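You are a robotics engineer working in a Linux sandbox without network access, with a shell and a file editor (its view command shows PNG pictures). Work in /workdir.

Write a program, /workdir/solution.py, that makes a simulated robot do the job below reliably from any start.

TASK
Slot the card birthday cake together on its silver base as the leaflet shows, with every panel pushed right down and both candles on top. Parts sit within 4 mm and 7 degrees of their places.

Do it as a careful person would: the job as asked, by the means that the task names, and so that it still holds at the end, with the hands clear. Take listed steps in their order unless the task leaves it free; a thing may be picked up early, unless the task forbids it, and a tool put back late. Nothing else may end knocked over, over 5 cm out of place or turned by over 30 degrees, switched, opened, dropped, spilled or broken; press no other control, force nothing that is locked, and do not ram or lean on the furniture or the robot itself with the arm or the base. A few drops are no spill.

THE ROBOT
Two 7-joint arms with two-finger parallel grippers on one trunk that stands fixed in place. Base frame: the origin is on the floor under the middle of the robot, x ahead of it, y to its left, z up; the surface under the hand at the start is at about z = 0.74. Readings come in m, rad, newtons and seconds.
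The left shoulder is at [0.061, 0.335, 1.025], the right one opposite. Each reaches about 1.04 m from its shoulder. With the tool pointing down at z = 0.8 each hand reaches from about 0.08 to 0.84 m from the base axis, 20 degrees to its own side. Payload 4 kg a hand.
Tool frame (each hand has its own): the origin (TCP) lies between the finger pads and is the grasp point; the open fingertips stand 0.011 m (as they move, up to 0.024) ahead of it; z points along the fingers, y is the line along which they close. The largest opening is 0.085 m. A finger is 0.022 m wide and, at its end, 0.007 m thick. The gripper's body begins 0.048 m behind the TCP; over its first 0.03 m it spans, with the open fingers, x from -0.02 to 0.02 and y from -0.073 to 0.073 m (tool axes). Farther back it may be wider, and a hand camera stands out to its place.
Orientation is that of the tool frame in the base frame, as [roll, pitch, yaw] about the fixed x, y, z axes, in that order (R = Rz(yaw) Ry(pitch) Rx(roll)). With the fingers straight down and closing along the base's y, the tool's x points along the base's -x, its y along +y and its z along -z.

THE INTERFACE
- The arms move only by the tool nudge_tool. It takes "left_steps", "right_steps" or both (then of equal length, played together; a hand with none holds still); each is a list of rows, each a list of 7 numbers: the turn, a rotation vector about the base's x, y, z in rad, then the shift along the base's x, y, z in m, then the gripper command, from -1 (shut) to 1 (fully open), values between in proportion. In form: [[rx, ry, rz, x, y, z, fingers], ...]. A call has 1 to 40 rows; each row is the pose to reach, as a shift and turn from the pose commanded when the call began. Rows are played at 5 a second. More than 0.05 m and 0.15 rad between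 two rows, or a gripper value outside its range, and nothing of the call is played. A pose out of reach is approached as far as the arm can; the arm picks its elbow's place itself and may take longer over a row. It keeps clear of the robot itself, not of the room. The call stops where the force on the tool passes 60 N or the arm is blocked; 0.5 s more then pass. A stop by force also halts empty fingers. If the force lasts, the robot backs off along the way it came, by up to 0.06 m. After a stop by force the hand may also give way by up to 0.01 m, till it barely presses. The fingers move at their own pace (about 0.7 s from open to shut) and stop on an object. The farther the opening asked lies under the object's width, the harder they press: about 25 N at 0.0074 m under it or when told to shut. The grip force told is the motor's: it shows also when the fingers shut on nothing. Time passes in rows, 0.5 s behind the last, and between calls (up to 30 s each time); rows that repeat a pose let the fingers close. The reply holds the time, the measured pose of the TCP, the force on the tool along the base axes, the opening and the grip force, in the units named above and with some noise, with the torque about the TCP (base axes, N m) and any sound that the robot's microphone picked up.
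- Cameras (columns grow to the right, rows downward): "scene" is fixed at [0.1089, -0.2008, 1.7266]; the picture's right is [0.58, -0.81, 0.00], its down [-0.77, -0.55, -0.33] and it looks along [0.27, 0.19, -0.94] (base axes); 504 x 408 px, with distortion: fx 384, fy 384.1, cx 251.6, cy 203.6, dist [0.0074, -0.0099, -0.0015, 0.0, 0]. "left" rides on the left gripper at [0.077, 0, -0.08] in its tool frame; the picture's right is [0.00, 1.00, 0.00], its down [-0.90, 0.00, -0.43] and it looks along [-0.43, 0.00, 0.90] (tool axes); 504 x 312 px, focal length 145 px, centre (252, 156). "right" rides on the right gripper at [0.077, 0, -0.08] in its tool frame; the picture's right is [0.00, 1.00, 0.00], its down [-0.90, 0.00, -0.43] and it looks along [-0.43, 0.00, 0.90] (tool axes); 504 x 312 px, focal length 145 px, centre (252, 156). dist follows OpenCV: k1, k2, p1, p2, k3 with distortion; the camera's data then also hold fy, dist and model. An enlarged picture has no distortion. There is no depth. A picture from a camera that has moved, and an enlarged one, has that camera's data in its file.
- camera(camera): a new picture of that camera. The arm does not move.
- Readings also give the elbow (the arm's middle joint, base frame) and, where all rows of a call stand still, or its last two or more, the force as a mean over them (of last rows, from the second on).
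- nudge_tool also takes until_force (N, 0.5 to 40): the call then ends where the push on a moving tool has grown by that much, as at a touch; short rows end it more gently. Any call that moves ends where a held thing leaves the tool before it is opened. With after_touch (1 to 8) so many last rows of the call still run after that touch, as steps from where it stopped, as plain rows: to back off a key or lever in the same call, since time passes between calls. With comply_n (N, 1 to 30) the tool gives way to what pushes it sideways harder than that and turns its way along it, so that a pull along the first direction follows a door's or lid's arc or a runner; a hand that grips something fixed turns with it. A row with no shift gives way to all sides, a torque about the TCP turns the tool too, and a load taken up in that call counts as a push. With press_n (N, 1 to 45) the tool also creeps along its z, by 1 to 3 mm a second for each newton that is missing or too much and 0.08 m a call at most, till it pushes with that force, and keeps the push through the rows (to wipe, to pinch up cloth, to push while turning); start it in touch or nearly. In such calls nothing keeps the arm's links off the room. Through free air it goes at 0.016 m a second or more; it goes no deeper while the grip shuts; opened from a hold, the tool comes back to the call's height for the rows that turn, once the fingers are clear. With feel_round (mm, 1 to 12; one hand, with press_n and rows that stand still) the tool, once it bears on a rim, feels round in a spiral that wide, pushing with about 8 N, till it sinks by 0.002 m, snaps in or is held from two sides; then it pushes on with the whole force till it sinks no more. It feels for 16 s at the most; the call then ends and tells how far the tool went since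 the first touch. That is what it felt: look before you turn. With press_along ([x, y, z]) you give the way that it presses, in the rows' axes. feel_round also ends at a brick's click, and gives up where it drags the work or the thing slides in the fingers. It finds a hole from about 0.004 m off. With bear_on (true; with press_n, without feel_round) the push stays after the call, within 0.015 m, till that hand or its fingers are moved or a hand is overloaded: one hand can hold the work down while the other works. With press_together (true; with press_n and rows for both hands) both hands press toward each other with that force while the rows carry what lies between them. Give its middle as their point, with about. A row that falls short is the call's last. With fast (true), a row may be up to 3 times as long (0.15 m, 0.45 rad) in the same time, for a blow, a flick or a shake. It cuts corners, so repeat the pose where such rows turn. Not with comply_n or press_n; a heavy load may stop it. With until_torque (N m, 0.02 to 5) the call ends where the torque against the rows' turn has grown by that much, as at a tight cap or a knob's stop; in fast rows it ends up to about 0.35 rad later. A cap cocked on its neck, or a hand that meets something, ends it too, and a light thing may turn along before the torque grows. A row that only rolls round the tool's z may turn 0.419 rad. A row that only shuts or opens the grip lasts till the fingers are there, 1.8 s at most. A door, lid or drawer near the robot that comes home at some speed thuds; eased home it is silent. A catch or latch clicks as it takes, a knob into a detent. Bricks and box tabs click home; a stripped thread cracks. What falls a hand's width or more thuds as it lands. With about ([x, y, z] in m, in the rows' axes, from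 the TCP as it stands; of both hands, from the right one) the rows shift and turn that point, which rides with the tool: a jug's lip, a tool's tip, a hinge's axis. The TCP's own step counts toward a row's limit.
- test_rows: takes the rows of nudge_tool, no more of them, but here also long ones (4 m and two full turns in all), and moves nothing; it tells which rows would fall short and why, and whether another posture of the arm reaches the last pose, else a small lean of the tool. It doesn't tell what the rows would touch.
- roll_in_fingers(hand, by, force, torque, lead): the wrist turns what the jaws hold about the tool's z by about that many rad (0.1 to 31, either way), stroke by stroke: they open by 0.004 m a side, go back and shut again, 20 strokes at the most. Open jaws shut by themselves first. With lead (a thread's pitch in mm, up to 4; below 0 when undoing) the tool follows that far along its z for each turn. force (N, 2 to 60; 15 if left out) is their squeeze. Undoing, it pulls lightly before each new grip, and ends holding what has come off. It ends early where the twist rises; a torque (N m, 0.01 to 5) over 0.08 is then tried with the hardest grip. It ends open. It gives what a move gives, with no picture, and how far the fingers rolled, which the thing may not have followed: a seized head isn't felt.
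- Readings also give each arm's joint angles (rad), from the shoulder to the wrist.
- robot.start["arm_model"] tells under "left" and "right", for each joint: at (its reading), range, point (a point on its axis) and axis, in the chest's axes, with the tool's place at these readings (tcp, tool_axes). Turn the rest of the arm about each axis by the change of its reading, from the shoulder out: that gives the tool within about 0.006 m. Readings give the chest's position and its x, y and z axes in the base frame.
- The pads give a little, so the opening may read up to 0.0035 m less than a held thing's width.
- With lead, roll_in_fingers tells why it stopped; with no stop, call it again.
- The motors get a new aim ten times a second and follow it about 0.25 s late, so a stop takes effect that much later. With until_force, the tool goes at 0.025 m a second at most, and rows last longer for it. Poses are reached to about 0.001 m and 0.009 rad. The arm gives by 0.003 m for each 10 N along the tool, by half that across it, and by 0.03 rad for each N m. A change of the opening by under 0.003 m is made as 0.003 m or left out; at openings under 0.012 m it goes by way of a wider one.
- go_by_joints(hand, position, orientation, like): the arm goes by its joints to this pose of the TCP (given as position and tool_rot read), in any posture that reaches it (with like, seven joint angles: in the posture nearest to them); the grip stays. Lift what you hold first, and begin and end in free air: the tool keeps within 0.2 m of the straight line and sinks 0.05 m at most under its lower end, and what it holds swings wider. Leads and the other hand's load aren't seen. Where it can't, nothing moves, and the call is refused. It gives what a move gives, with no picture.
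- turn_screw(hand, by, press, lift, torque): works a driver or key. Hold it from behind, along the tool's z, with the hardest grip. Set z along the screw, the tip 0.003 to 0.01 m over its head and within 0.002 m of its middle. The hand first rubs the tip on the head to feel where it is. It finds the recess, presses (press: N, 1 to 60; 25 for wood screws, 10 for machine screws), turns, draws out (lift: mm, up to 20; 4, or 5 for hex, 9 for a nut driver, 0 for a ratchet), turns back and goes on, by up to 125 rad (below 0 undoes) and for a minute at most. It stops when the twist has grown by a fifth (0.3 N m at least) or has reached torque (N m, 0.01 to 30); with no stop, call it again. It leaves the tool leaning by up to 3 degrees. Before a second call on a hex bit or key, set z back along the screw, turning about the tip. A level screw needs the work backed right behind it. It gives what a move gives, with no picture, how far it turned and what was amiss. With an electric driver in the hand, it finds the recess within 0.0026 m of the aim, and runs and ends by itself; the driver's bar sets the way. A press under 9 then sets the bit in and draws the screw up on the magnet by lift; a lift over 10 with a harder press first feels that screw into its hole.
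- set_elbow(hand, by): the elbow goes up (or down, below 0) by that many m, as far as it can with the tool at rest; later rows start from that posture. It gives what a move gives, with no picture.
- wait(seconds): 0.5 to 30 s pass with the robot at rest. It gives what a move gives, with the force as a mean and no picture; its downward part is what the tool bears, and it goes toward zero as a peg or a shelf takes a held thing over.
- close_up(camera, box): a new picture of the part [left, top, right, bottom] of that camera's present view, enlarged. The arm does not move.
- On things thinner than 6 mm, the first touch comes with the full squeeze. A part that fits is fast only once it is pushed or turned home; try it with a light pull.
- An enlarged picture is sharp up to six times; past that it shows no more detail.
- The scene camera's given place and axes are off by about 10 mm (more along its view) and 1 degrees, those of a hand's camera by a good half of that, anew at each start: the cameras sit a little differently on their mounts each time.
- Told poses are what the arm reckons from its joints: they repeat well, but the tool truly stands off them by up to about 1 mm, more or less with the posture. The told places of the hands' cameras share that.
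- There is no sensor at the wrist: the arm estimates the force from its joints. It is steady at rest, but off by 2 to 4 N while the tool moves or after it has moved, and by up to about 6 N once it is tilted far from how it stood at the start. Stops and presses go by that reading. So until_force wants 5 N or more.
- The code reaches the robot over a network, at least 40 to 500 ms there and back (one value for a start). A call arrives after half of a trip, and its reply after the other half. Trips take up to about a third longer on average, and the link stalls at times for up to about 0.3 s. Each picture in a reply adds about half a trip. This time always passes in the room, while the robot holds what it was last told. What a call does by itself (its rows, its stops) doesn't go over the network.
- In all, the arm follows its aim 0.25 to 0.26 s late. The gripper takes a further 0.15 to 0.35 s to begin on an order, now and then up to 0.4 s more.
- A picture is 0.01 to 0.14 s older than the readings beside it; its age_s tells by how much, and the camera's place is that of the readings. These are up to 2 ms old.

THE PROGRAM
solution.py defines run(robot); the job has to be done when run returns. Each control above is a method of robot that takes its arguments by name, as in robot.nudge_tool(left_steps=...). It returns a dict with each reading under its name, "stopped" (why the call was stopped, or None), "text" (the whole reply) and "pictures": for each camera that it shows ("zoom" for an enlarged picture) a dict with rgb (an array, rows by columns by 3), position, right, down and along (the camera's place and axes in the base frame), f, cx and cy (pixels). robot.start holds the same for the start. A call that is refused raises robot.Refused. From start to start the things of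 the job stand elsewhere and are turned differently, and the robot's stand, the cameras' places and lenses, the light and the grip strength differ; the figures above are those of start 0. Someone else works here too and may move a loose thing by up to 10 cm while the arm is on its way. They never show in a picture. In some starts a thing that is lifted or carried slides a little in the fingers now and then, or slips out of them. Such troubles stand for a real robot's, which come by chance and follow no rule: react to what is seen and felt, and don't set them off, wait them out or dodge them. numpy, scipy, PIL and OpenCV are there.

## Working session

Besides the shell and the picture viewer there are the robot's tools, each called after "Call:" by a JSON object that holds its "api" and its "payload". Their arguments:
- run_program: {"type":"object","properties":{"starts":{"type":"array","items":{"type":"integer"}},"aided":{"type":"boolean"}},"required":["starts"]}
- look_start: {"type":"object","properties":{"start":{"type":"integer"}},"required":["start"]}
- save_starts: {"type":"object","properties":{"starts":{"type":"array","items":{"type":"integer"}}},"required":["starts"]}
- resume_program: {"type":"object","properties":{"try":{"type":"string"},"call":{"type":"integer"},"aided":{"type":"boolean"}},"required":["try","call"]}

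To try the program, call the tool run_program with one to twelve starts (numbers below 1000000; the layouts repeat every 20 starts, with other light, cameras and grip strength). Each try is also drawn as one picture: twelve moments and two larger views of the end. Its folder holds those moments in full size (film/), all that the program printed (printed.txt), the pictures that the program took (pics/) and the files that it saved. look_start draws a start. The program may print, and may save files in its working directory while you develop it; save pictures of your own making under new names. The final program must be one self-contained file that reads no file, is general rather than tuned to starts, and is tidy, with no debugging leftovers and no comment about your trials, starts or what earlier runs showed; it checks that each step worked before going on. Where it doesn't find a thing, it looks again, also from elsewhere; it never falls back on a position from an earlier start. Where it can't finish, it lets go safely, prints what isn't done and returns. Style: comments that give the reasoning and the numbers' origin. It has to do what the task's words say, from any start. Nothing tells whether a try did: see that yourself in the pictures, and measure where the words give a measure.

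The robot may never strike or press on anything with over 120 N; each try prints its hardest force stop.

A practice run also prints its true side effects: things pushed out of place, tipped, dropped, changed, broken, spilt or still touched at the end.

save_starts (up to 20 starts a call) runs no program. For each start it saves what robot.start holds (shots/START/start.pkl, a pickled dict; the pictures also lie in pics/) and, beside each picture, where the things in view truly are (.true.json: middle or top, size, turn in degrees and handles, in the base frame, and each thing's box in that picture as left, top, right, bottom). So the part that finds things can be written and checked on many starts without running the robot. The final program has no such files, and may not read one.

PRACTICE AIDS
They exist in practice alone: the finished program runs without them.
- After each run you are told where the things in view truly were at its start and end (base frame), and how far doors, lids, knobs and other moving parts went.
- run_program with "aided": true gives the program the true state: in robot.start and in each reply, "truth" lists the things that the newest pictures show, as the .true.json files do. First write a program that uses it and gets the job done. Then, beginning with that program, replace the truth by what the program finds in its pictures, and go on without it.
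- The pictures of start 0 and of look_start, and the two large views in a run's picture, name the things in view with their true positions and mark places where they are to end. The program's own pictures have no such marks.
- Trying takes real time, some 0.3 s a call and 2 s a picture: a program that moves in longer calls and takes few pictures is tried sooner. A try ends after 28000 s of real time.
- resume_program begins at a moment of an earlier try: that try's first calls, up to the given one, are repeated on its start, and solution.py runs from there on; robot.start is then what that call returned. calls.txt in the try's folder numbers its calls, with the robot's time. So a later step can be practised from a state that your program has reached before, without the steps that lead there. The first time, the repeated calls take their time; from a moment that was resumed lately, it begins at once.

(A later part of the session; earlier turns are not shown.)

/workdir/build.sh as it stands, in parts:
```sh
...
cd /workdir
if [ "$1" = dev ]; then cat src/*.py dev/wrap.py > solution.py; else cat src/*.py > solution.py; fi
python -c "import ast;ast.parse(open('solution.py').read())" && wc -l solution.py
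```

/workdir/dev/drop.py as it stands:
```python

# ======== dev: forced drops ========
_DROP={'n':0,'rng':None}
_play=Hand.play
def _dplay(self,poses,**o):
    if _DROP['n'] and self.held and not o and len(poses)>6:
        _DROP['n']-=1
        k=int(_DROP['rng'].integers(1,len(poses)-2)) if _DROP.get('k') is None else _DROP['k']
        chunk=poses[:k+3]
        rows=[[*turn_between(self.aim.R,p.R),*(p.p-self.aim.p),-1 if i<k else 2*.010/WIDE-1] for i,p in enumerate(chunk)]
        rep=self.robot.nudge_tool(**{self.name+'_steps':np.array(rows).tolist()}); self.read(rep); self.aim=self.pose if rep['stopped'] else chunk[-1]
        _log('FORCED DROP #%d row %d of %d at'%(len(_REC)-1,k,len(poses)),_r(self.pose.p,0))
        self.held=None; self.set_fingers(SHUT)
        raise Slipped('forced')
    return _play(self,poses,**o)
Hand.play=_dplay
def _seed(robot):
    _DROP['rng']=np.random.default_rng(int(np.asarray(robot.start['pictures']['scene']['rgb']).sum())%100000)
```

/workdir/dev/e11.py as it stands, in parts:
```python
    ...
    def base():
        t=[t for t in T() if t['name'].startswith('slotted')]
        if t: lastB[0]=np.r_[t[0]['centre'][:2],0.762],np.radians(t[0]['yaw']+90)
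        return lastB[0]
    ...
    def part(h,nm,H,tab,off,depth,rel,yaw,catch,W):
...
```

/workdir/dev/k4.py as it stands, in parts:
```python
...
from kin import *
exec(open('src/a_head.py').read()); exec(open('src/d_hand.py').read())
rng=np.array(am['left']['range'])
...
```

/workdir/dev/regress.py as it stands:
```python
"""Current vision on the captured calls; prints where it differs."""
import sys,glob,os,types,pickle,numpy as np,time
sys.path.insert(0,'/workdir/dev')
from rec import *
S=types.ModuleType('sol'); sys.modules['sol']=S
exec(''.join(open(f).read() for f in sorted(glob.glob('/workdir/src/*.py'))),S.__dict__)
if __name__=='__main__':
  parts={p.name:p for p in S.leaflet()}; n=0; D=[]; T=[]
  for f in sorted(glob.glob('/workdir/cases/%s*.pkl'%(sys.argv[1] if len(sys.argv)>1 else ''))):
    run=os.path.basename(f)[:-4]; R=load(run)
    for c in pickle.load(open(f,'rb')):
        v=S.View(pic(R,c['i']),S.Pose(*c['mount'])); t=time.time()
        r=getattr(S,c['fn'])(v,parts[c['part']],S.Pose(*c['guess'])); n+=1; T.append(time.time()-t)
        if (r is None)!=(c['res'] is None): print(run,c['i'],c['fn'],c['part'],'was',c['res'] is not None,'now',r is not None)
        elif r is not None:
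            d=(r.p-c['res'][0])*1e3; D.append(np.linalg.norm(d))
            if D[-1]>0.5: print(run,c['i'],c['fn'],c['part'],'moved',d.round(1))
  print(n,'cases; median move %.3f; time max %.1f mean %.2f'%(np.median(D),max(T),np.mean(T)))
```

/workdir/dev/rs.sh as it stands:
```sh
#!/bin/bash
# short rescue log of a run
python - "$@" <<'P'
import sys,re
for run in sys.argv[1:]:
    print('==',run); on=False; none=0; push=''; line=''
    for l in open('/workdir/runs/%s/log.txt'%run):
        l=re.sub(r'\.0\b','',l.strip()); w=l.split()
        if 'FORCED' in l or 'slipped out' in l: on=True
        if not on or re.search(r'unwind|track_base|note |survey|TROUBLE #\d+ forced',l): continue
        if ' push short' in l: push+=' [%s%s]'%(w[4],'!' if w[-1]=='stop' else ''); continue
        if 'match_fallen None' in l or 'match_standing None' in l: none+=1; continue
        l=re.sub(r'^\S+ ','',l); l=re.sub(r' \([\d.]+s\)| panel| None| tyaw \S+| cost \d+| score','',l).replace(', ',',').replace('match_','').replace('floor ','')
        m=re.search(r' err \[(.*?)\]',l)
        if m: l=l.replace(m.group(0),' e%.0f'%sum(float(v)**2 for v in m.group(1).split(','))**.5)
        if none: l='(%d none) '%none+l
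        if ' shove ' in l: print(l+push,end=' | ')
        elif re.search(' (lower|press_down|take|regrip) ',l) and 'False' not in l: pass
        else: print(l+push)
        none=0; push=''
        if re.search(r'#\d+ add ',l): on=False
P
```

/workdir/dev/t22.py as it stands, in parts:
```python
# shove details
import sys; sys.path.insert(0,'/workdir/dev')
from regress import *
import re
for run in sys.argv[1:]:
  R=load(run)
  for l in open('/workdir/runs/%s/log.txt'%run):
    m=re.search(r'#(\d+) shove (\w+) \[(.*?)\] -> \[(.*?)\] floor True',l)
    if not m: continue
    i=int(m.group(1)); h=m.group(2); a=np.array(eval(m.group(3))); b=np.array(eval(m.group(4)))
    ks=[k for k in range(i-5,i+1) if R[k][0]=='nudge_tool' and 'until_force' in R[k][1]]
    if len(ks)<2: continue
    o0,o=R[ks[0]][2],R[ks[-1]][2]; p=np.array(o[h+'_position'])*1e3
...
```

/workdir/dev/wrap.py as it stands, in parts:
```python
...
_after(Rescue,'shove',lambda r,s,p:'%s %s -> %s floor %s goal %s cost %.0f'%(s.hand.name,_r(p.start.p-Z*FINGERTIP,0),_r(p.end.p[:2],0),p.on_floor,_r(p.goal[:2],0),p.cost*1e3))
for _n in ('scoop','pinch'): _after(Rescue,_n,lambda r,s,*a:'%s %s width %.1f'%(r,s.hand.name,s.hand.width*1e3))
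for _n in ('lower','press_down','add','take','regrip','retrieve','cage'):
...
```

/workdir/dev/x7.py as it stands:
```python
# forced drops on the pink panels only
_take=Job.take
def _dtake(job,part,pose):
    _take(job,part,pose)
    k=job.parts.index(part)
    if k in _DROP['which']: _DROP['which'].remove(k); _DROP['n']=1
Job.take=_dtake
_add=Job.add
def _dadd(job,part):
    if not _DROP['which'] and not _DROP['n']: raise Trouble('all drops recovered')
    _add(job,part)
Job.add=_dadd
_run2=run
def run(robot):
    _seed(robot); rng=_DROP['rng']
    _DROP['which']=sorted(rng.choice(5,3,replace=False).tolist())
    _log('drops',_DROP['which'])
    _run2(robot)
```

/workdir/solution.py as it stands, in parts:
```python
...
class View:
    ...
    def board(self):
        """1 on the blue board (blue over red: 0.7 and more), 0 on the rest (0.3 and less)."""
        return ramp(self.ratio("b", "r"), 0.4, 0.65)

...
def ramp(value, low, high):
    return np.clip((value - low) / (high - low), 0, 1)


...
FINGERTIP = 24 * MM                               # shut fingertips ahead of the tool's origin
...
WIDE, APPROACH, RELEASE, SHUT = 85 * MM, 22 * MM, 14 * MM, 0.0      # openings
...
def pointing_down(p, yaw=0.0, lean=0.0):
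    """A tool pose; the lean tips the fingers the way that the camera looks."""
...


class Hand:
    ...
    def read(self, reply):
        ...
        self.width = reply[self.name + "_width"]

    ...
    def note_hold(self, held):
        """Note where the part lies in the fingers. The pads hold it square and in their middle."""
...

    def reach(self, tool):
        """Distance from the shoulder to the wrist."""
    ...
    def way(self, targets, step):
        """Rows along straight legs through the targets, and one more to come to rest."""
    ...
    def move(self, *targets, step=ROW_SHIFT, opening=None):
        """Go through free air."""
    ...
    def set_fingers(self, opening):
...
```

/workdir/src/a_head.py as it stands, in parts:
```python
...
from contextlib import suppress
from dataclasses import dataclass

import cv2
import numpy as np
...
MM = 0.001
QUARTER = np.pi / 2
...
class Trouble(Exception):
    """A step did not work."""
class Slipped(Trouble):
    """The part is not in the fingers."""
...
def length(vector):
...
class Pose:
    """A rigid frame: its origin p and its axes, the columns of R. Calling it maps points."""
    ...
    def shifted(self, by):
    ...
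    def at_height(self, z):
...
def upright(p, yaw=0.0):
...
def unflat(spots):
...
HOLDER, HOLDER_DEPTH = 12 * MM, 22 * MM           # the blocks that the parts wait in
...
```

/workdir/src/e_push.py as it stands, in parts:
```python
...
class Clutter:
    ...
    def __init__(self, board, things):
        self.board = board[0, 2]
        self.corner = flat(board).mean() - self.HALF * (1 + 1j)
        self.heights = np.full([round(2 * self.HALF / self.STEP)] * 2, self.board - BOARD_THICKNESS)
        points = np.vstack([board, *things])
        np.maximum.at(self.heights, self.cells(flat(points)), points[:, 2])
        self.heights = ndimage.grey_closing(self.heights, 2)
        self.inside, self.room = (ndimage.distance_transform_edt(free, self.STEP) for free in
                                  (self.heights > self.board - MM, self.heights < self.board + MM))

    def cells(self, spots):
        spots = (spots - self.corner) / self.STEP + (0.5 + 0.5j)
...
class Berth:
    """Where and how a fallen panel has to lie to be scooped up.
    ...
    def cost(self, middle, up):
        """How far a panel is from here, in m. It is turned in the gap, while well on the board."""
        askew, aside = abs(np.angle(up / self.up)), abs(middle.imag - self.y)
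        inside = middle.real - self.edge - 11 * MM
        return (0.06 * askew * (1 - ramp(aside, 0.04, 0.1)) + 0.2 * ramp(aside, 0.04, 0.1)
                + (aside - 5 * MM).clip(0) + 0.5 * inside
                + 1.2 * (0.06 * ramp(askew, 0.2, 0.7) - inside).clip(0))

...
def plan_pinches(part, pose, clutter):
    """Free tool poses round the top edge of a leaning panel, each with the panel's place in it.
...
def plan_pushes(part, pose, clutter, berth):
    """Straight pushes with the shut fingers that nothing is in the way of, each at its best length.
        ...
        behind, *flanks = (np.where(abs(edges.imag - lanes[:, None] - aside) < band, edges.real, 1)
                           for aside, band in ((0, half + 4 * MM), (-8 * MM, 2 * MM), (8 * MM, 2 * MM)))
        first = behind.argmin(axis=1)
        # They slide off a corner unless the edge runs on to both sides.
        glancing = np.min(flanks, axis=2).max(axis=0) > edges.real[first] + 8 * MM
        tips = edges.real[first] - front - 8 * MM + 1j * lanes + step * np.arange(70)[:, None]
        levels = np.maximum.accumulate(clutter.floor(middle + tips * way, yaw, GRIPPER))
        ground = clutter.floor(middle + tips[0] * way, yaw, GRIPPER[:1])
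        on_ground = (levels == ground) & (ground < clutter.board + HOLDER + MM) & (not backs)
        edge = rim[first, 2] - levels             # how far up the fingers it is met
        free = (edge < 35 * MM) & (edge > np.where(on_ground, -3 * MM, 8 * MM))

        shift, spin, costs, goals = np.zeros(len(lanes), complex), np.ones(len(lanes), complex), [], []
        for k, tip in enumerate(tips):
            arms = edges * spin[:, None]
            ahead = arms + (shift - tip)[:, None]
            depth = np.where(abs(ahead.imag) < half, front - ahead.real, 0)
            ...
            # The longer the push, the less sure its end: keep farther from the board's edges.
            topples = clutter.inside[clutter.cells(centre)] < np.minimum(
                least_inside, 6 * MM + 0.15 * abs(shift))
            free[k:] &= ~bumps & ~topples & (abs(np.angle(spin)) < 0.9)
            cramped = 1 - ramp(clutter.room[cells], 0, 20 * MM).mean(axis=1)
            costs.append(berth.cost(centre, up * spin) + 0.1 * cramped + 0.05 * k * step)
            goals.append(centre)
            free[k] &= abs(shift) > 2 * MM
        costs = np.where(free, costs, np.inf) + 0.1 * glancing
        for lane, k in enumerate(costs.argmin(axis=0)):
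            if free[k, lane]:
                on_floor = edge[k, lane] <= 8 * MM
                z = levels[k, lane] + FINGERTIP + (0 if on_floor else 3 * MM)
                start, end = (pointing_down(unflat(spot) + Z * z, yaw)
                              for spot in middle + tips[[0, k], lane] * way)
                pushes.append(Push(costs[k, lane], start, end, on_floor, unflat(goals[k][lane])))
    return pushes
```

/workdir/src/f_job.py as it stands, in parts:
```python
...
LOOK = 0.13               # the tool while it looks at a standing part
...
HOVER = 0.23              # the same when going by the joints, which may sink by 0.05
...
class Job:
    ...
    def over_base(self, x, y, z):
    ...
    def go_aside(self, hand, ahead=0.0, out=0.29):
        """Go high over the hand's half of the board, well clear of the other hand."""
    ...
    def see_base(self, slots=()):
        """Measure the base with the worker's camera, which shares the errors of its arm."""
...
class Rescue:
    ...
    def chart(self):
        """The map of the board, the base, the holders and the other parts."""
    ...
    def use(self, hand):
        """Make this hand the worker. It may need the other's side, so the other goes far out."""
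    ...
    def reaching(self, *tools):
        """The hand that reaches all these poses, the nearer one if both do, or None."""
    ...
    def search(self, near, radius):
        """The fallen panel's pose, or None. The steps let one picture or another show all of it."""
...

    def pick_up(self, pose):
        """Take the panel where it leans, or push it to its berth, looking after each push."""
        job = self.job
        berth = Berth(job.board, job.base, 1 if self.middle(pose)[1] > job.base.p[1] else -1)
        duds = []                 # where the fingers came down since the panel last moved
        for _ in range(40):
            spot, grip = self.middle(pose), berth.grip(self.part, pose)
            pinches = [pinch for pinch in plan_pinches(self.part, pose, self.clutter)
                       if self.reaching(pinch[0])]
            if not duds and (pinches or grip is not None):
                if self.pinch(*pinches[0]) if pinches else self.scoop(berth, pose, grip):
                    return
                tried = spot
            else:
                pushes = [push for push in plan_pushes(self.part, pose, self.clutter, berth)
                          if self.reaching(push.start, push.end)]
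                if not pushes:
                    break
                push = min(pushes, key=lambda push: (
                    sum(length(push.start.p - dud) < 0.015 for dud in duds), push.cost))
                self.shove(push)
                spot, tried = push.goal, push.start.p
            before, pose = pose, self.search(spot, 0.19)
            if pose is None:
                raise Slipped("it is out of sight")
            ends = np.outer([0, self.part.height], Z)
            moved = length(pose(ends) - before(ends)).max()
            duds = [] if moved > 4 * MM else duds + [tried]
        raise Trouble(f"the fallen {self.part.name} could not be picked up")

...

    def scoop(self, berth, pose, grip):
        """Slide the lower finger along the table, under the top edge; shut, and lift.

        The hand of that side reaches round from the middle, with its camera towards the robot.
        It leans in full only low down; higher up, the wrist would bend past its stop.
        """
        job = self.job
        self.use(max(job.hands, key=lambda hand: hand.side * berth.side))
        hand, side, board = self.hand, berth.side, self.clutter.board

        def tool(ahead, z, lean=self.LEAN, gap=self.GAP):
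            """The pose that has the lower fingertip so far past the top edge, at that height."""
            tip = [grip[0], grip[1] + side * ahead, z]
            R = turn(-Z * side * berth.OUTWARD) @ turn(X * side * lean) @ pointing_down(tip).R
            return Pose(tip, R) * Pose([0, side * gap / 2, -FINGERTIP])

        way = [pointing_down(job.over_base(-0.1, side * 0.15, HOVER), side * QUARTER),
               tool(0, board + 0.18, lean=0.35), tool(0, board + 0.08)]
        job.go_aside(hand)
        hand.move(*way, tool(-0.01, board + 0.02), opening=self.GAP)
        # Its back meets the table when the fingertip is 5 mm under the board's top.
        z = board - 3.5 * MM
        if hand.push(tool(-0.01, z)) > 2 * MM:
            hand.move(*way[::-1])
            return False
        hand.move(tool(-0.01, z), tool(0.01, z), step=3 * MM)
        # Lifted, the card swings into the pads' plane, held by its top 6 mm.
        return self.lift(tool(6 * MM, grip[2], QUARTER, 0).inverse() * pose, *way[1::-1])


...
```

```bash
cd /workdir && python - <<'E'
p='src/e_push.py'; s=open(p).read()
s=s.replace('''        self.heights = ndimage.grey_closing(self.heights, 2)
        self.inside, self.room''','''        self.heights = ndimage.grey_closing(self.heights, 2)
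        # The leaflet stands somewhere behind the board, and leans back by 0.19 over 0.26.
        behind = self.corner.real + self.STEP * np.arange(len(self.heights)) - board[:, 0].max()
        self.heights += (behind[:, None] - 20 * MM).clip(0) * 0.26 / 0.19
        self.inside, self.room''')
s=s.replace('''(self.heights > self.board - MM, self.heights < self.board + MM))''','''(on_board, self.heights < self.board + MM))''')
s=s.replace('''        # The leaflet stands somewhere''','''        on_board = self.heights > self.board - MM
        # The leaflet stands somewhere''')
s=s.replace('''                + 1.2 * (0.06 * ramp(askew, 0.2, 0.7) - inside).clip(0))''','''                + 1.2 * (0.06 * ramp(askew, 0.2, 0.7) - inside).clip(0) + (inside - 0.2).clip(0))''')
s=s.replace(" & (ground < clutter.board + HOLDER + MM) & (not backs)"," & (ground < clutter.board + HOLDER + MM)")
s=s.replace("costs = np.where(free, costs, np.inf) + 0.1 * glancing","on_floor = edge <= 8 * MM\n        costs = np.where(free, costs, np.inf) + 0.1 * (glancing | on_floor & backs)")
s=s.replace('''                on_floor = edge[k, lane] <= 8 * MM
                z = levels[k, lane] + FINGERTIP + (0 if on_floor else 3 * MM)''','''                z = levels[k, lane] + FINGERTIP + (0 if on_floor[k, lane] else 3 * MM)''')
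s=s.replace("start, end, on_floor, unflat(goals[k][lane])))","start, end, on_floor[k, lane], unflat(goals[k][lane])))")
open(p,'w').write(s)

p='src/a_head.py'; s=open(p).read()
s=s.replace("from dataclasses import dataclass\n","from dataclasses import dataclass\nfrom functools import partial\n")
open(p,'w').write(s)

p='src/f_job.py'; s=open(p).read()
old=s[s.index("    def pick_up(self, pose):"):s.index("    def scoop(self, berth")]
new='''    def options(self, pose, berth):
        """What can be tried: its cost, where the fingers go, where the panel goes, and the act."""
        middle, grip = self.middle(pose), berth.grip(self.part, pose)
        if grip is not None:
            yield -0.06, grip, middle, partial(self.scoop, berth, pose, grip)
        for tool, held in plan_pinches(self.part, pose, self.clutter):
            if self.reaching(tool):
                yield -0.06, tool.p, middle, partial(self.pinch, tool, held)
        for push in plan_pushes(self.part, pose, self.clutter, berth):
            if self.reaching(push.start, push.end):
                yield push.cost, push.start.p, push.goal, partial(self.shove, push)

    def pick_up(self, pose):
        """Take the panel where it leans, or push it to its berth, looking after each try."""
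        job, ends = self.job, np.outer([0, self.part.height], Z)
        berth = Berth(job.board, job.base, 1 if self.middle(pose)[1] > job.base.p[1] else -1)
        duds = []                 # where the fingers went since the panel last moved

        def doubt(option):
            return option[0] + 0.05 * sum(length(option[1] - dud) < 0.015 for dud in duds)

        for _ in range(40):
            options = list(self.options(pose, berth))
            if not options:
                break
            _, spot, goal, act = min(options, key=doubt)
            with suppress(Trouble):
                act()
            if self.hand.held:
                return
            before, pose = pose, self.search(goal, 0.19)
            if pose is None:
                raise Slipped("it is out of sight")
            duds = [] if length(pose(ends) - before(ends)).max() > 4 * MM else duds + [spot]
        raise Trouble(f"the fallen {self.part.name} could not be picked up")

    def lift(self, held, *way):
        """Shut the fingers and lift the panel, gently while it swings in; then go this way."""
        hand = self.hand
        hand.set_fingers(SHUT)
        hand.note_hold(held if held.R[1, 1] > 0 else held * upright([0, 0, 0], np.pi))
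        top = hand.aim.shifted(Z * 0.1)
        with suppress(Slipped):
            hand.move(top, step=5 * MM)
        hand.move(top, *way)

    def over_gap(self, tool):
        """The tool, turned as it is, high over a place that is always within reach."""
        return Pose(self.job.over_base(0, self.hand.side * 0.15, HOVER), tool.R)

    def pinch(self, tool, held):
        """Bring the open fingers round the top edge of a leaning panel, and take it."""
        self.use(self.reaching(tool))
        hand, near = self.hand, tool * Pose(-Z * 0.03)
        over = near.at_height(self.job.base.p[2] + LOOK + 0.02)
        high = self.over_gap(pointing_down(tool.p, tool.yaw + np.pi))
        self.job.go_aside(hand)
        hand.move(high, over, opening=APPROACH)
        hand.push(near, tool)
        if length(hand.pose.p - tool.p) < 4 * MM:
            self.lift(held, high)
        else:
            hand.move(hand.aim * Pose(-Z * 0.02), over, high)

    def shove(self, push):
        """Come down behind the panel and push it.

        The tips ride up on a flat card unless they run right on the floor, so that is felt first.
        They may rub on the board, but would drag the loose base or a holder along.
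        """
        job = self.job
        self.use(self.reaching(push.start, push.end))
        hand, z, clear = self.hand, push.start.p[2], job.base.p[2] + LOOK
        job.go_aside(hand)
        hand.move(self.over_gap(push.start), push.start.at_height(clear), opening=SHUT)
        feel = 4 * MM if push.on_floor else 0
        over = hand.push(push.start.shifted(-Z * feel))
        if over < feel + 3 * MM:                  # else it came down on something
            if push.on_floor and over > MM:
                loose = z - FINGERTIP > self.clutter.board + MM
                z = hand.pose.p[2] + (0.5 if loose else -0.3) * MM
            hand.push(push.start.at_height(z), push.start.at_height(z), push.end.at_height(z))
        back = push.start.p - push.end.p
        off = hand.aim.shifted(back / length(back) * 3 * MM + Z * MM)
        hand.move(off, off.shifted(Z * 0.02), off.at_height(clear), self.over_gap(off))
        job.see_base()                            # the panel may have pushed it along
        self.clutter = self.chart()

'''
s=s.replace(old,new)
s=s.replace('''            hand.move(*way[::-1])
            return False
        hand.move(tool(-0.01, z), tool(0.01, z), step=3 * MM)
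        # Lifted, the card swings into the pads' plane, held by its top 6 mm.
        return self.lift(''','''            hand.move(*way[::-1])
            return
        hand.move(tool(-0.01, z), tool(0.01, z), step=3 * MM)
        # Lifted, the card swings into the pads' plane, held by its top 8 mm.
        self.lift(''').replace("tool(6 * MM, grip[2], QUARTER, 0)","tool(8 * MM, grip[2], QUARTER, 0)")
open(p,'w').write(s)
p='dev/wrap.py'; s=open(p).read()
s=s.replace("'%s %s width %.1f'%(r,s.hand.name","'%s %s width %.1f'%(bool(s.hand.held),s.hand.name")
open(p,'w').write(s)
E
python dev/t17.py | grep -v pinches; cat src/*.py dev/wrap.py dev/drop.py dev/x7.py > solution.py
```

```text
032_start0 medium cream panel ok 7 1.1s
032_start1 low pink panel ok 4 0.8s
032_start1 medium cream panel ok 3 1.0s
032_start2 tall cream panel ok 7 1.3s
032_start3 medium pink panel ok 4 1.1s
032_start3 tall cream panel ok 24 1.3s
032_start4 tall pink panel ok 3 1.3s
032_start4 low cream panel ok 3 0.8s
032_start5 low pink panel ok 3 0.8s
032_start5 medium cream panel ok 6 1.1s
032_start6 medium pink panel ok 5 1.1s
032_start6 low cream panel ok 2 0.7s
032_start7 low cream panel ok 3 0.7s
```

Call:
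{"api": "run_program", "payload": {"starts": [7,4,10,13,17,14], "aided": true}}

```text
start 7: the program ran to its end; ended at 659 s after 318 calls; force stops 0; side effects: none; picture: runs/044_start7/film.png
truly, at the start (base frame, m): low pink card panel middle [0.428, 0.305, 0.771], turned -90.0 degrees; medium pink card panel middle [0.597, 0.305, 0.785], turned -90.0 degrees; tall pink card panel middle [0.653, 0.305, 0.798], turned -90.0 degrees; medium pink card panel middle [0.541, 0.305, 0.785], turned -90.0 degrees; low pink card panel middle [0.484, 0.305, 0.771], turned -90.0 degrees; low cream card panel middle [0.484, -0.275, 0.767], turned -90.0 degrees; medium cream card panel middle [0.54, -0.275, 0.781], turned -90.0 degrees; tall cream card panel middle [0.652, -0.275, 0.794], turned -90.0 degrees; medium cream card panel middle [0.596, -0.275, 0.781], turned -90.0 degrees; low cream card panel middle [0.428, -0.275, 0.767], turned -90.0 degrees; card candle middle [0.425, 0.055, 0.777], turned -90.0 degrees; card candle middle [0.425, -0.025, 0.777], turned -90.0 degrees; slotted silver base middle [0.565, 0.015, 0.756], turned -90.0 degrees; blue project board middle [0.54, 0.015, 0.751], turned -90.0 degrees; birthday cake leaflet middle [0.851, -0.047, 0.873], turned -95.0 degrees
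truly, at the end (base frame, m): low pink card panel middle [0.428, 0.305, 0.771], turned -90.0 degrees; medium pink card panel middle [0.595, 0.015, 0.788], turned -90.0 degrees; tall pink card panel middle [0.565, 0.015, 0.801], turned -90.0 degrees; medium pink card panel middle [0.535, 0.015, 0.788], turned -90.0 degrees; low pink card panel middle [0.623, 0.015, 0.774], turned 90.0 degrees; low cream card panel middle [0.484, -0.275, 0.767], turned -90.0 degrees; medium cream card panel middle [0.54, -0.275, 0.781], turned -90.0 degrees; tall cream card panel middle [0.652, -0.275, 0.794], turned -90.0 degrees; medium cream card panel middle [0.596, -0.275, 0.781], turned -90.0 degrees; low cream card panel middle [0.428, -0.275, 0.767], turned -90.0 degrees; card candle middle [0.425, 0.055, 0.777], turned -90.0 degrees; card candle middle [0.425, -0.025, 0.777], turned -90.0 degrees; slotted silver base middle [0.565, 0.015, 0.756], turned -90.0 degrees; blue project board middle [0.54, 0.015, 0.751], turned -90.0 degrees; birthday cake leaflet middle [0.851, -0.047, 0.873], turned -95.0 degrees
Stopped: all drops recovered.
Not done: low pink panel, tall cream panel, medium cream panel, medium cream panel, low cream panel, low cream panel, candle, candle

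start 4: the program ran to its end; ended at 620 s after 252 calls; force stops 0; side effects: none; picture: runs/044_start4/film.png
truly, at the start (base frame, m): low pink card panel middle [0.278, 0.355, 0.771], turned -90.0 degrees; medium pink card panel middle [0.447, 0.355, 0.785], turned -90.0 degrees; tall pink card panel middle [0.503, 0.355, 0.798], turned -90.0 degrees; medium pink card panel middle [0.391, 0.355, 0.785], turned -90.0 degrees; low pink card panel middle [0.334, 0.355, 0.771], turned -90.0 degrees; low cream card panel middle [0.334, -0.225, 0.767], turned -90.0 degrees; medium cream card panel middle [0.39, -0.225, 0.781], turned -90.0 degrees; tall cream card panel middle [0.502, -0.225, 0.794], turned -90.0 degrees; medium cream card panel middle [0.446, -0.225, 0.781], turned -90.0 degrees; low cream card panel middle [0.278, -0.225, 0.767], turned -90.0 degrees; card candle middle [0.275, 0.105, 0.777], turned -90.0 degrees; card candle middle [0.275, 0.025, 0.777], turned -90.0 degrees; birthday cake leaflet middle [0.684, 0.133, 0.873], turned -90.0 degrees; slotted silver base middle [0.415, 0.065, 0.756], turned -90.0 degrees; blue project board middle [0.39, 0.065, 0.751], turned -90.0 degrees
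truly, at the end (base frame, m): low pink card panel middle [0.278, 0.355, 0.771], turned -90.0 degrees; medium pink card panel middle [0.446, 0.355, 0.785], turned -90.0 degrees; tall pink card panel middle [0.296, 0.244, 0.751], turned -12.0 degrees; medium pink card panel middle [0.39, 0.355, 0.785], turned -90.0 degrees; low pink card panel middle [0.334, 0.355, 0.771], turned -90.0 degrees; low cream card panel middle [0.334, -0.225, 0.767], turned -90.0 degrees; medium cream card panel middle [0.39, -0.225, 0.781], turned -90.0 degrees; tall cream card panel middle [0.502, -0.225, 0.794], turned -90.0 degrees; medium cream card panel middle [0.446, -0.225, 0.781], turned -90.0 degrees; low cream card panel middle [0.278, -0.225, 0.767], turned -90.0 degrees; card candle middle [0.275, 0.105, 0.777], turned -90.0 degrees; card candle middle [0.275, 0.025, 0.777], turned -90.0 degrees; birthday cake leaflet middle [0.684, 0.133, 0.873], turned -90.0 degrees; slotted silver base middle [0.415, 0.065, 0.756], turned -90.0 degrees; blue project board middle [0.39, 0.065, 0.751], turned -90.0 degrees
Stopped: the right hand did not get there: out of reach.
Not done: tall pink panel, medium pink panel, medium pink panel, low pink panel, low pink panel, tall cream panel, medium cream panel, medium cream panel, low cream panel, low cream panel, candle, candle

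start 10: the program ran to its end; ended at 925 s after 448 calls; force stops 0; side effects: none; picture: runs/044_start10/film.png
truly, at the start (base frame, m): low pink card panel middle [0.428, 0.255, 0.771], turned -90.0 degrees; medium pink card panel middle [0.597, 0.255, 0.785], turned -90.0 degrees; tall pink card panel middle [0.653, 0.255, 0.798], turned -90.0 degrees; medium pink card panel middle [0.541, 0.255, 0.785], turned -90.0 degrees; low pink card panel middle [0.484, 0.255, 0.771], turned -90.0 degrees; low cream card panel middle [0.484, -0.325, 0.767], turned -90.0 degrees; medium cream card panel middle [0.54, -0.325, 0.781], turned -90.0 degrees; tall cream card panel middle [0.652, -0.325, 0.794], turned -90.0 degrees; medium cream card panel middle [0.596, -0.325, 0.781], turned -90.0 degrees; low cream card panel middle [0.428, -0.325, 0.767], turned -90.0 degrees; card candle middle [0.425, 0.005, 0.777], turned -90.0 degrees; card candle middle [0.425, -0.075, 0.777], turned -90.0 degrees; slotted silver base middle [0.565, -0.035, 0.756], turned -90.0 degrees; blue project board middle [0.54, -0.035, 0.751], turned -90.0 degrees; birthday cake leaflet middle [0.859, -0.118, 0.873], turned -78.0 degrees
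truly, at the end (base frame, m): low pink card panel middle [0.501, -0.006, 0.774], turned -84.0 degrees; medium pink card panel middle [0.589, 0.003, 0.788], turned -84.0 degrees; tall pink card panel middle [0.559, 0.001, 0.801], turned -84.0 degrees; medium pink card panel middle [0.529, -0.003, 0.788], turned 96.0 degrees; low pink card panel middle [0.617, 0.006, 0.774], turned 96.0 degrees; low cream card panel middle [0.484, -0.325, 0.767], turned -90.0 degrees; medium cream card panel middle [0.54, -0.325, 0.781], turned -90.0 degrees; tall cream card panel middle [0.652, -0.325, 0.794], turned -90.0 degrees; medium cream card panel middle [0.596, -0.325, 0.781], turned -90.0 degrees; low cream card panel middle [0.428, -0.325, 0.767], turned -90.0 degrees; card candle middle [0.425, 0.005, 0.777], turned -90.0 degrees; card candle middle [0.425, -0.075, 0.777], turned -90.0 degrees; blue project board middle [0.54, -0.035, 0.751], turned -90.0 degrees; birthday cake leaflet middle [0.859, -0.118, 0.873], turned -78.0 degrees; slotted silver base middle [0.559, 0.0, 0.756], turned -84.0 degrees
Stopped: all drops recovered.
Not done: tall cream panel, medium cream panel, medium cream panel, low cream panel, low cream panel, candle, candle

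start 13: the program ran to its end; ended at 435 s after 249 calls; force stops 0; side effects: none; picture: runs/044_start13/film.png
truly, at the start (base frame, m): low pink card panel middle [0.378, 0.355, 0.771], turned -90.0 degrees; medium pink card panel middle [0.547, 0.355, 0.785], turned -90.0 degrees; tall pink card panel middle [0.603, 0.355, 0.798], turned -90.0 degrees; medium pink card panel middle [0.491, 0.355, 0.785], turned -90.0 degrees; low pink card panel middle [0.434, 0.355, 0.771], turned -90.0 degrees; low cream card panel middle [0.434, -0.225, 0.767], turned -90.0 degrees; medium cream card panel middle [0.49, -0.225, 0.781], turned -90.0 degrees; tall cream card panel middle [0.602, -0.225, 0.794], turned -90.0 degrees; medium cream card panel middle [0.546, -0.225, 0.781], turned -90.0 degrees; low cream card panel middle [0.378, -0.225, 0.767], turned -90.0 degrees; card candle middle [0.375, 0.105, 0.777], turned -90.0 degrees; card candle middle [0.375, 0.025, 0.777], turned -90.0 degrees; slotted silver base middle [0.515, 0.065, 0.756], turned -90.0 degrees; blue project board middle [0.49, 0.065, 0.751], turned -90.0 degrees; birthday cake leaflet middle [0.806, 0.064, 0.873], turned -90.0 degrees
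truly, at the end (base frame, m): low pink card panel middle [0.378, 0.355, 0.771], turned -90.0 degrees; medium pink card panel middle [0.545, 0.065, 0.788], turned 90.0 degrees; tall pink card panel middle [0.515, 0.065, 0.801], turned 90.0 degrees; medium pink card panel middle [0.485, 0.065, 0.788], turned -90.0 degrees; low pink card panel middle [0.574, 0.065, 0.774], turned -90.0 degrees; low cream card panel middle [0.434, -0.225, 0.767], turned -90.0 degrees; medium cream card panel middle [0.49, -0.225, 0.781], turned -90.0 degrees; tall cream card panel middle [0.602, -0.225, 0.794], turned -90.0 degrees; medium cream card panel middle [0.546, -0.225, 0.781], turned -90.0 degrees; low cream card panel middle [0.378, -0.225, 0.767], turned -90.0 degrees; card candle middle [0.375, 0.105, 0.777], turned -90.0 degrees; card candle middle [0.375, 0.025, 0.777], turned -90.0 degrees; slotted silver base middle [0.515, 0.065, 0.756], turned -90.0 degrees; blue project board middle [0.49, 0.065, 0.751], turned -90.0 degrees
Stopped: all drops recovered.
Not done: low pink panel, tall cream panel, medium cream panel, medium cream panel, low cream panel, low cream panel, candle, candle

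start 17: the program ran to its end; ended at 813 s after 374 calls; force stops 0; side effects: none; picture: runs/044_start17/film.png
truly, at the start (base frame, m): low pink card panel middle [0.428, 0.355, 0.771], turned -90.0 degrees; medium pink card panel middle [0.597, 0.355, 0.785], turned -90.0 degrees; tall pink card panel middle [0.653, 0.355, 0.798], turned -90.0 degrees; medium pink card panel middle [0.541, 0.355, 0.785], turned -90.0 degrees; low pink card panel middle [0.484, 0.355, 0.771], turned -90.0 degrees; low cream card panel middle [0.484, -0.225, 0.767], turned -90.0 degrees; medium cream card panel middle [0.54, -0.225, 0.781], turned -90.0 degrees; tall cream card panel middle [0.652, -0.225, 0.794], turned -90.0 degrees; medium cream card panel middle [0.596, -0.225, 0.781], turned -90.0 degrees; low cream card panel middle [0.428, -0.225, 0.767], turned -90.0 degrees; card candle middle [0.425, 0.105, 0.777], turned -90.0 degrees; card candle middle [0.425, 0.025, 0.777], turned -90.0 degrees; slotted silver base middle [0.565, 0.065, 0.756], turned -90.0 degrees; blue project board middle [0.54, 0.065, 0.751], turned -90.0 degrees; birthday cake leaflet middle [0.859, -0.023, 0.873], turned -95.0 degrees
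truly, at the end (base frame, m): low pink card panel middle [0.505, 0.063, 0.774], turned 91.0 degrees; medium pink card panel middle [0.593, 0.064, 0.788], turned 91.0 degrees; tall pink card panel middle [0.563, 0.064, 0.801], turned -89.0 degrees; medium pink card panel middle [0.533, 0.063, 0.788], turned -89.0 degrees; low pink card panel middle [0.621, 0.064, 0.774], turned -89.0 degrees; low cream card panel middle [0.484, -0.225, 0.767], turned -90.0 degrees; medium cream card panel middle [0.54, -0.225, 0.781], turned -90.0 degrees; tall cream card panel middle [0.652, -0.225, 0.794], turned -90.0 degrees; medium cream card panel middle [0.596, -0.225, 0.781], turned -90.0 degrees; low cream card panel middle [0.428, -0.225, 0.767], turned -90.0 degrees; card candle middle [0.425, 0.105, 0.777], turned -90.0 degrees; card candle middle [0.425, 0.025, 0.777], turned -90.0 degrees; slotted silver base middle [0.563, 0.064, 0.756], turned -89.0 degrees; birthday cake leaflet middle [0.859, -0.023, 0.873], turned -95.0 degrees; blue project board middle [0.54, 0.065, 0.751], turned -90.0 degrees
Stopped: all drops recovered.
Not done: tall cream panel, medium cream panel, medium cream panel, low cream panel, low cream panel, candle, candle

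start 14: the program ran to its end; ended at 1286 s after 518 calls; force stops 0; side effects: none; picture: runs/044_start14/film.png
truly, at the start (base frame, m): low pink card panel middle [0.278, 0.305, 0.771], turned -90.0 degrees; medium pink card panel middle [0.447, 0.305, 0.785], turned -90.0 degrees; tall pink card panel middle [0.503, 0.305, 0.798], turned -90.0 degrees; medium pink card panel middle [0.391, 0.305, 0.785], turned -90.0 degrees; low pink card panel middle [0.334, 0.305, 0.771], turned -90.0 degrees; low cream card panel middle [0.334, -0.275, 0.767], turned -90.0 degrees; medium cream card panel middle [0.39, -0.275, 0.781], turned -90.0 degrees; tall cream card panel middle [0.502, -0.275, 0.794], turned -90.0 degrees; medium cream card panel middle [0.446, -0.275, 0.781], turned -90.0 degrees; low cream card panel middle [0.278, -0.275, 0.767], turned -90.0 degrees; card candle middle [0.275, 0.055, 0.777], turned -90.0 degrees; card candle middle [0.275, -0.025, 0.777], turned -90.0 degrees; birthday cake leaflet middle [0.705, 0.074, 0.873], turned -83.0 degrees; slotted silver base middle [0.415, 0.015, 0.756], turned -90.0 degrees; blue project board middle [0.39, 0.015, 0.751], turned -90.0 degrees
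truly, at the end (base frame, m): low pink card panel middle [0.278, 0.305, 0.771], turned -90.0 degrees; medium pink card panel middle [0.414, 0.227, 0.751], turned -14.0 degrees; tall pink card panel middle [0.409, 0.079, 0.801], turned -91.0 degrees; medium pink card panel middle [0.36, 0.321, 0.779], turned -90.0 degrees; low pink card panel middle [0.333, 0.305, 0.771], turned -90.0 degrees; low cream card panel middle [0.334, -0.275, 0.767], turned -90.0 degrees; medium cream card panel middle [0.39, -0.275, 0.781], turned -90.0 degrees; tall cream card panel middle [0.502, -0.275, 0.794], turned -90.0 degrees; medium cream card panel middle [0.446, -0.275, 0.781], turned -90.0 degrees; low cream card panel middle [0.278, -0.275, 0.767], turned -90.0 degrees; card candle middle [0.275, 0.055, 0.777], turned -90.0 degrees; card candle middle [0.275, -0.025, 0.777], turned -90.0 degrees; blue project board middle [0.39, 0.015, 0.751], turned -90.0 degrees; slotted silver base middle [0.409, 0.079, 0.756], turned -91.0 degrees
Stopped: the fallen medium pink panel could not be picked up.
Not done: medium pink panel, medium pink panel, low pink panel, low pink panel, tall cream panel, medium cream panel, medium cream panel, low cream panel, low cream panel, candle, candle
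```

```bash
cd /workdir && dev/rs.sh 044_start4 | cut -c1-170 | sed 's/ ttilt 90//; s/ tilt 90//' ; dev/rs.sh 044_start14 | cut -c1-170 | sed 's/ ttilt 90//; s/ tilt 90//' | head -70; python dev/t22.py 044_start7 044_start4 044_start13 | awk '{printf "%s/%s:%s ",$6,$4,$10}'
```

```text
== 044_start4
FORCED DROP #42 row 5 of 12 at [451,189,978]
#47 fallen at [442,233,774] up 160 0.84 e3
#53 shove left [507,254,753] -> [372,267] False goal [338,216] [-0.4] [-0.1] | #55 fallen at [404,224,753] up -178 tilt 92 0.84 e2
#61 shove left [357,184,750] -> [394,176] True goal [429,225] [3.7!] [0.4!] | #63 fallen at [406,225,753] up -177 0.84 e3
#69 shove left [469,231,750] -> [452,234] True goal [397,226] [3.7!] [0.3] | #71 fallen at [397,224,754] up -175 0.82 e3
#77 shove left [350,182,750] -> [415,171] True goal [439,228] [3.7!] [0.4] | #79 fallen at [432,229,754] up -155 0.84 e3
#85 shove left [373,250,750] -> [385,225] True goal [441,217] [3.7!] [1.4] | #87 fallen at [440,218,754] up -148 0.84 e3
#93 shove left [517,156,750] -> [503,170] True goal [430,225] [3.5] [0.5] | #95 fallen at [432,224,754] up -145 0.84 e3
#101 shove left [371,238,750] -> [379,215] True goal [436,216] [3.9!] [-0.1] | #103 fallen at [437,216,754] up -140 0.83 e3
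#109 shove left [469,148,750] -> [489,176] True goal [441,226] [3.7] [0.5] | #111 fallen at [445,226,754] up -130 0.84 e3
#117 shove left [497,266,750] -> [476,250] True goal [431,217] [3.8] [0.5] | #119 fallen at [432,215,754] up -134 0.84 e3
#125 shove left [466,152,750] -> [480,176] True goal [434,223] [3.6] [0.4] | #127 fallen at [437,222,754] up -127 0.84 e3
#133 shove left [526,185,750] -> [513,195] True goal [430,225] [3.6] [0.5] | #135 fallen at [430,226,754] up -125 0.83 e3
#141 shove left [368,215,750] -> [388,202] True goal [441,222] [3.7!] [0.2] | #143 fallen at [440,222,753] up -118 0.84 e3
#149 shove left [533,200,750] -> [452,243] True goal [364,242] [3.7] [0.4] | #151 fallen at [363,248,754] up -105 0.81 e3
#157 shove left [459,243,750] -> [441,243] True goal [354,248] [3.7!] [0.3] | #159 fallen at [353,248,754] up -105 0.78 e3
#165 shove left [450,244,750] -> [434,245] True goal [346,248] [3.6] [0.5] | #167 fallen at [346,248,754] up -104 0.78 e3
#173 shove left [441,246,750] -> [429,249] True goal [342,248] [3.6] [0.2] | #175 fallen at [341,249,754] up -103 0.79 e3
#181 shove left [437,248,750] -> [421,248] True goal [334,248] [3.6] [0.4] | #183 fallen at [332,248,754] up -102 0.79 e3
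#189 shove left [428,246,750] -> [412,245] True goal [325,248] [3.8!] [0.2] | #191 fallen at [325,248,754] up -101 0.79 e3
#197 shove left [421,246,750] -> [405,245] True goal [318,248] [3.4] [0.6] | #199 fallen at [318,247,754] up -101 0.80 e3
#205 shove left [385,220,750] -> [371,220] True goal [313,248] [3.7!] [0.3] | #207 fallen at [313,248,754] up -102 0.78 e3
#213 shove left [409,249,750] -> [397,249] True goal [310,248] [3.8!] [0.1] | #215 fallen at [308,248,754] up -102 0.78 e3
#221 shove left [405,249,750] -> [389,248] True goal [301,247] [3.8!] [0.3] | #223 fallen at [302,247,754] up -101 0.79 e3
TEXT #226 right hand out of reach,approached as far as the arm can: row 14 (row 14: the arm would meet the other arm; short by 0.033 m and 0 rad)
TROUBLE #226 the right hand did not get there: out of reach
#230 fallen at [302,247,754] up -101 0.79 e3
TEXT #233 right hand out of reach,approached as far as the arm can: row 21 (row 21: the arm would meet the other arm; short by 0.032 m and 0 rad)
TROUBLE #233 the right hand did not get there: out of reach
#237 fallen at [302,248,754] up -101 0.77 e3
#243 shove left [370,221,750] -> [356,220] True goal [297,248] [3.6!] [0.5] | #245 fallen at [296,248,754] up -102 0.79 e3
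TEXT #248 right hand out of reach,approached as far as the arm can: row 21 (row 21: the arm would meet the other arm; short by 0.034 m and 0 rad)
TROUBLE #248 the right hand did not get there: out of reach
TEXT #249 right hand out of reach,approached as far as the arm can: row 1 (row 1: the arm would meet the other arm; short by 0.041 m and 0 rad)
TROUBLE #249 the right hand did not get there: out of reach
== 044_start14
FORCED DROP #42 row 9 of 12 at [413,14,979]
#47 fallen at [378,51,766] up -180 0.81 e3
#56 shove right [403,-42,762] -> [403,96] True goal [347,166] [3.8!] [1.9] | #59 fallen at [367,171,764] up -168 tilt 94 0.82 e3 ttilt 94
#65 shove left [409,224,753] -> [293,199] False goal [296,140] [-0] [-0.1] | (2 none) #71 fallen at [352,151,765] up -92 tilt 84 0.86 e3 ttilt 83
#77 shove left [421,137,765] -> [307,142] False goal [249,166] [-0.3] [0.2] | (1 none) #81 fallen at [327,174,762] up -126 0.80 e3
#87 shove left [383,211,753] -> [341,177] False goal [289,151] [-0.3] [0.2] | #89 fallen at [290,153,760] up -144 tilt 94 0.81 e3 ttilt 94
#95 shove left [363,90,762] -> [328,177] True goal [244,200] [3.8!] [-0.3] | #97 fallen at [272,174,753] up -135 0.81 e3
#103 shove left [307,111,750] -> [318,130] True goal [274,180] [3.6] [0.4] | #105 fallen at [277,182,754] up -133 0.83 e3
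#112 shove right [214,183,750] -> [224,168] True goal [280,179] [-0.1] [0.2] | #115 fallen at [280,179,754] up -129 0.79 e3
#121 shove left [334,216,750] -> [320,206] True goal [273,174] [4.1!] [0.2] | #123 fallen at [273,174,754] up -133 0.83 e3
#129 shove left [310,112,750] -> [329,147] True goal [277,187] [3.8!] [0.4] | #131 fallen at [283,189,754] up -122 0.81 e3
#137 shove left [339,227,750] -> [316,205] True goal [265,175] [4!] [0.1] | #139 fallen at [265,176,753] up -130 0.84 e3
#146 shove right [252,257,750] -> [200,219] True goal [248,162] [4!] [0.6] | #149 fallen at [252,169,753] up -114 0.83 e3
#156 scoop True left width 2.3 [-0.1]
#159 held from guess [-3.2,-0.7,-2.1] tilt -1.1 e1 ttilt 1
#168 retrieve tall pink True
#180 add tall pink
FORCED DROP #191 row 6 of 10 at [443,89,952]
#196 fallen at [448,178,763] up -147 tilt 82 0.88 e3 ttilt 82
#202 shove left [454,118,762] -> [533,170] True goal [479,207] [3.9!] [-0.7] | #204 fallen at [457,185,761] up -130 tilt 80 0.88 e3 ttilt 78
#210 shove left [482,125,762] -> [508,179] True goal [463,212] [3.9] [0.1] | #212 fallen at [457,186,761] up -129 tilt 78 0.89 e3 ttilt 77
#218 shove left [520,125,753] -> [505,145] False goal [445,199] [-0.2] [-0] | #220 fallen at [445,200,760] up -127 tilt 82 0.89 e2 ttilt 80
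#226 shove left [471,145,762] -> [499,182] True goal [457,224] [3.8!] [-0.1] | #228 fallen at [445,200,760] up -127 tilt 80 0.90 e3 ttilt 80
#234 shove left [514,143,753] -> [504,156] False goal [441,205] [-0.6] [-0] | #236 fallen at [440,205,759] up -127 tilt 82 0.87 e2 ttilt 80
#242 shove left [470,148,762] -> [499,187] True goal [453,222] [3.9!] [0.1] | #244 fallen at [440,205,759] up -127 tilt 82 0.87 e2 ttilt 80
#250 shove left [511,152,753] -> [501,165] False goal [435,210] [-0.7] [1.6] | #252 fallen at [440,206,759] up -128 tilt 82 0.86 e2 ttilt 80
#258 shove left [522,169,753] -> [507,175] False goal [433,209] [-0.5] [2.6] | #260 fallen at [439,206,759] up -131 tilt 82 0.87 e2 ttilt 80
#266 shove left [500,142,753] -> [492,154] False goal [435,210] [0.4] [1.5] | #268 fallen at [439,207,760] up -132 tilt 82 0.88 e2 ttilt 80
#274 shove left [394,171,762] -> [399,181] True goal [441,209] [3.8!] [-0.4] | #276 fallen at [440,209,759] up -133 tilt 82 0.87 e2 ttilt 80
#282 shove left [383,184,762] -> [388,194] True goal [442,211] [-0.4] [-0] | #284 fallen at [441,209,759] up -134 tilt 82 0.88 e2 ttilt 80
#290 shove left [374,194,753] -> [384,200] False goal [443,210] [-0.1] [0.5] | #292 fallen at [442,210,760] up -135 tilt 82 0.88 e3 ttilt 80
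#298 shove left [475,254,750] -> [465,248] True goal [440,208] [3.9!] [0.3] | #300 fallen at [440,208,760] up -133 tilt 80 0.88 e3 ttilt 80
#306 shove left [372,223,753] -> [382,217] False goal [443,207] [-0.2] [-0] | #308 fallen at [444,208,759] up -129 tilt 82 0.87 e3 ttilt 81
#314 shove left [469,150,762] -> [509,179] True goal [464,222] [3.9] [-0.3] | #316 fallen at [445,208,759] up -129 tilt 80 0.87 e3 ttilt 81
#322 shove left [508,147,753] -> [499,158] False goal [441,213] [-0.1] [0.5] | #324 fallen at [442,212,759] up -129 tilt 82 0.87 e3 ttilt 81
#330 shove left [467,153,762] -> [504,181] True goal [459,223] [3.7] [-0.4] | #332 fallen at [442,212,759] up -129 tilt 82 0.85 e3 ttilt 81
#338 shove left [434,147,762] -> [445,161] True goal [446,219] [3.7!] [-0.3] | #340 fallen at [446,214,754] up -125 tilt 88 0.84 e3
#346 shove left [513,157,750] -> [505,167] True goal [443,217] [4!] [0.5] | #348 fallen at [446,214,753] up -125 0.85 e3
#354 shove left [523,174,750] -> [514,181] True goal [442,216] [3.9!] [0.6] | #356 fallen at [446,214,753] up -125 0.85 e3
#362 shove left [517,219,750] -> [508,212] True goal [444,213] [3.8] [1] | #364 fallen at [445,213,753] up -127 0.85 e3
#370 shove left [480,161,750] -> [471,168] True goal [442,216] [4.1!] [0.3] | #372 fallen at [445,213,753] up -128 0.85 e3
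#378 shove left [497,241,750] -> [487,233] True goal [441,211] [3.9] [0.4] | #380 fallen at [442,210,754] up -128 tilt 88 0.85 e3
#386 shove left [512,156,750] -> [502,169] True goal [437,215] [4] [2.6!] | #388 fallen at [443,210,753] up -128 0.84 e3
#394 shove left [520,169,750] -> [511,176] True goal [439,212] [3.9] [1.4] | #396 fallen at [442,211,753] up -128 0.85 e3
#402 shove left [473,256,750] -> [463,249] True goal [440,209] [3.8] [0.2] | #404 fallen at [441,207,754] up -124 tilt 88 0.83 e4
#410 shove left [521,167,750] -> [512,178] True goal [438,209] [3.9] [1.9] | #412 fallen at [441,207,754] up -124 tilt 88 0.83 e3
#418 shove left [513,155,750] -> [503,165] True goal [438,211] [3.9!] [2.5] | #420 fallen at [441,208,754] up -124 0.85 e3
#426 shove left [472,253,750] -> [463,245] True goal [439,205] [4.1!] [0.1] | #428 fallen at [439,204,754] up -121 tilt 88 0.84 e3
#434 shove left [510,152,750] -> [499,163] True goal [433,209] [4!] [0.2] | #436 fallen at [433,210,753] up -120 0.87 e3
#442 shove left [510,165,750] -> [499,176] True goal [428,214] [4] [1.6] | #444 fallen at [433,209,753] up -121 0.87 e3
#450 shove left [521,186,750] -> [505,190] True goal [426,211] [3.8] [1!] | #452 fallen at [432,209,754] up -121 tilt 88 0.86 e3
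#458 shove left [467,251,750] -> [459,243] True goal [430,206] [3.9!] [0.4] | #460 fallen at [430,204,754] up -118 tilt 88 0.85 e3
#466 shove left [508,163,750] -> [497,173] True goal [425,208] [4] [0.3] | #468 fallen at [424,208,753] up -118 0.88 e3
#474 shove left [498,160,750] -> [486,171] True goal [418,213] [3.9!] [0.3] | #476 fallen at [418,213,754] up -117 tilt 88 0.87 e4
#482 shove left [503,184,750] -> [492,193] True goal [415,215] [4] [0.9] | #484 fallen at [414,215,753] up -117 0.87 e3
#490 shove left [489,169,750] -> [477,180] True goal [407,220] [4.1] [0.2] | #492 fallen at [407,221,753] up -116 tilt 88 0.84 e3
#498 shove left [447,170,750] -> [458,192] True goal [410,228] [3.8] [0.7!] | #500 fallen at [412,227,753] up -107 0.84 e3
#506 shove left [463,180,750] -> [464,198] True goal [410,231] [4] [0.2] | #508 fallen at [415,229,753] up -102 0.85 e3
#514 shove left [502,214,750] -> [488,214] True goal [410,229] [4] [2.5] | #516 fallen at [413,228,753] up -104 0.86 e3
TROUBLE #516 the fallen medium pink could not be picked up
63/63:749.7 20/20:749.7 73/74:752.1 103/104:749.8 22/22:749.7 120/120:749.9 90/90:751.6 36/36:749.9 38/38:749.8 10/38:750.0 17/17:749.9 67/66:750.0 27/28:751.0 19/20:749.9 24/24:749.7 34/34:750.1 26/26:750.2 28/28:749.9 16/16:750.0 24/24:749.8 92/92:750.0 17/18:749.9 16/16:750.0 13/12:749.7 16/16:749.9 15/16:749.9 16/16:749.9 13/14:749.9 12/12:749.8 15/16:750.0 14/14:750.0 
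```

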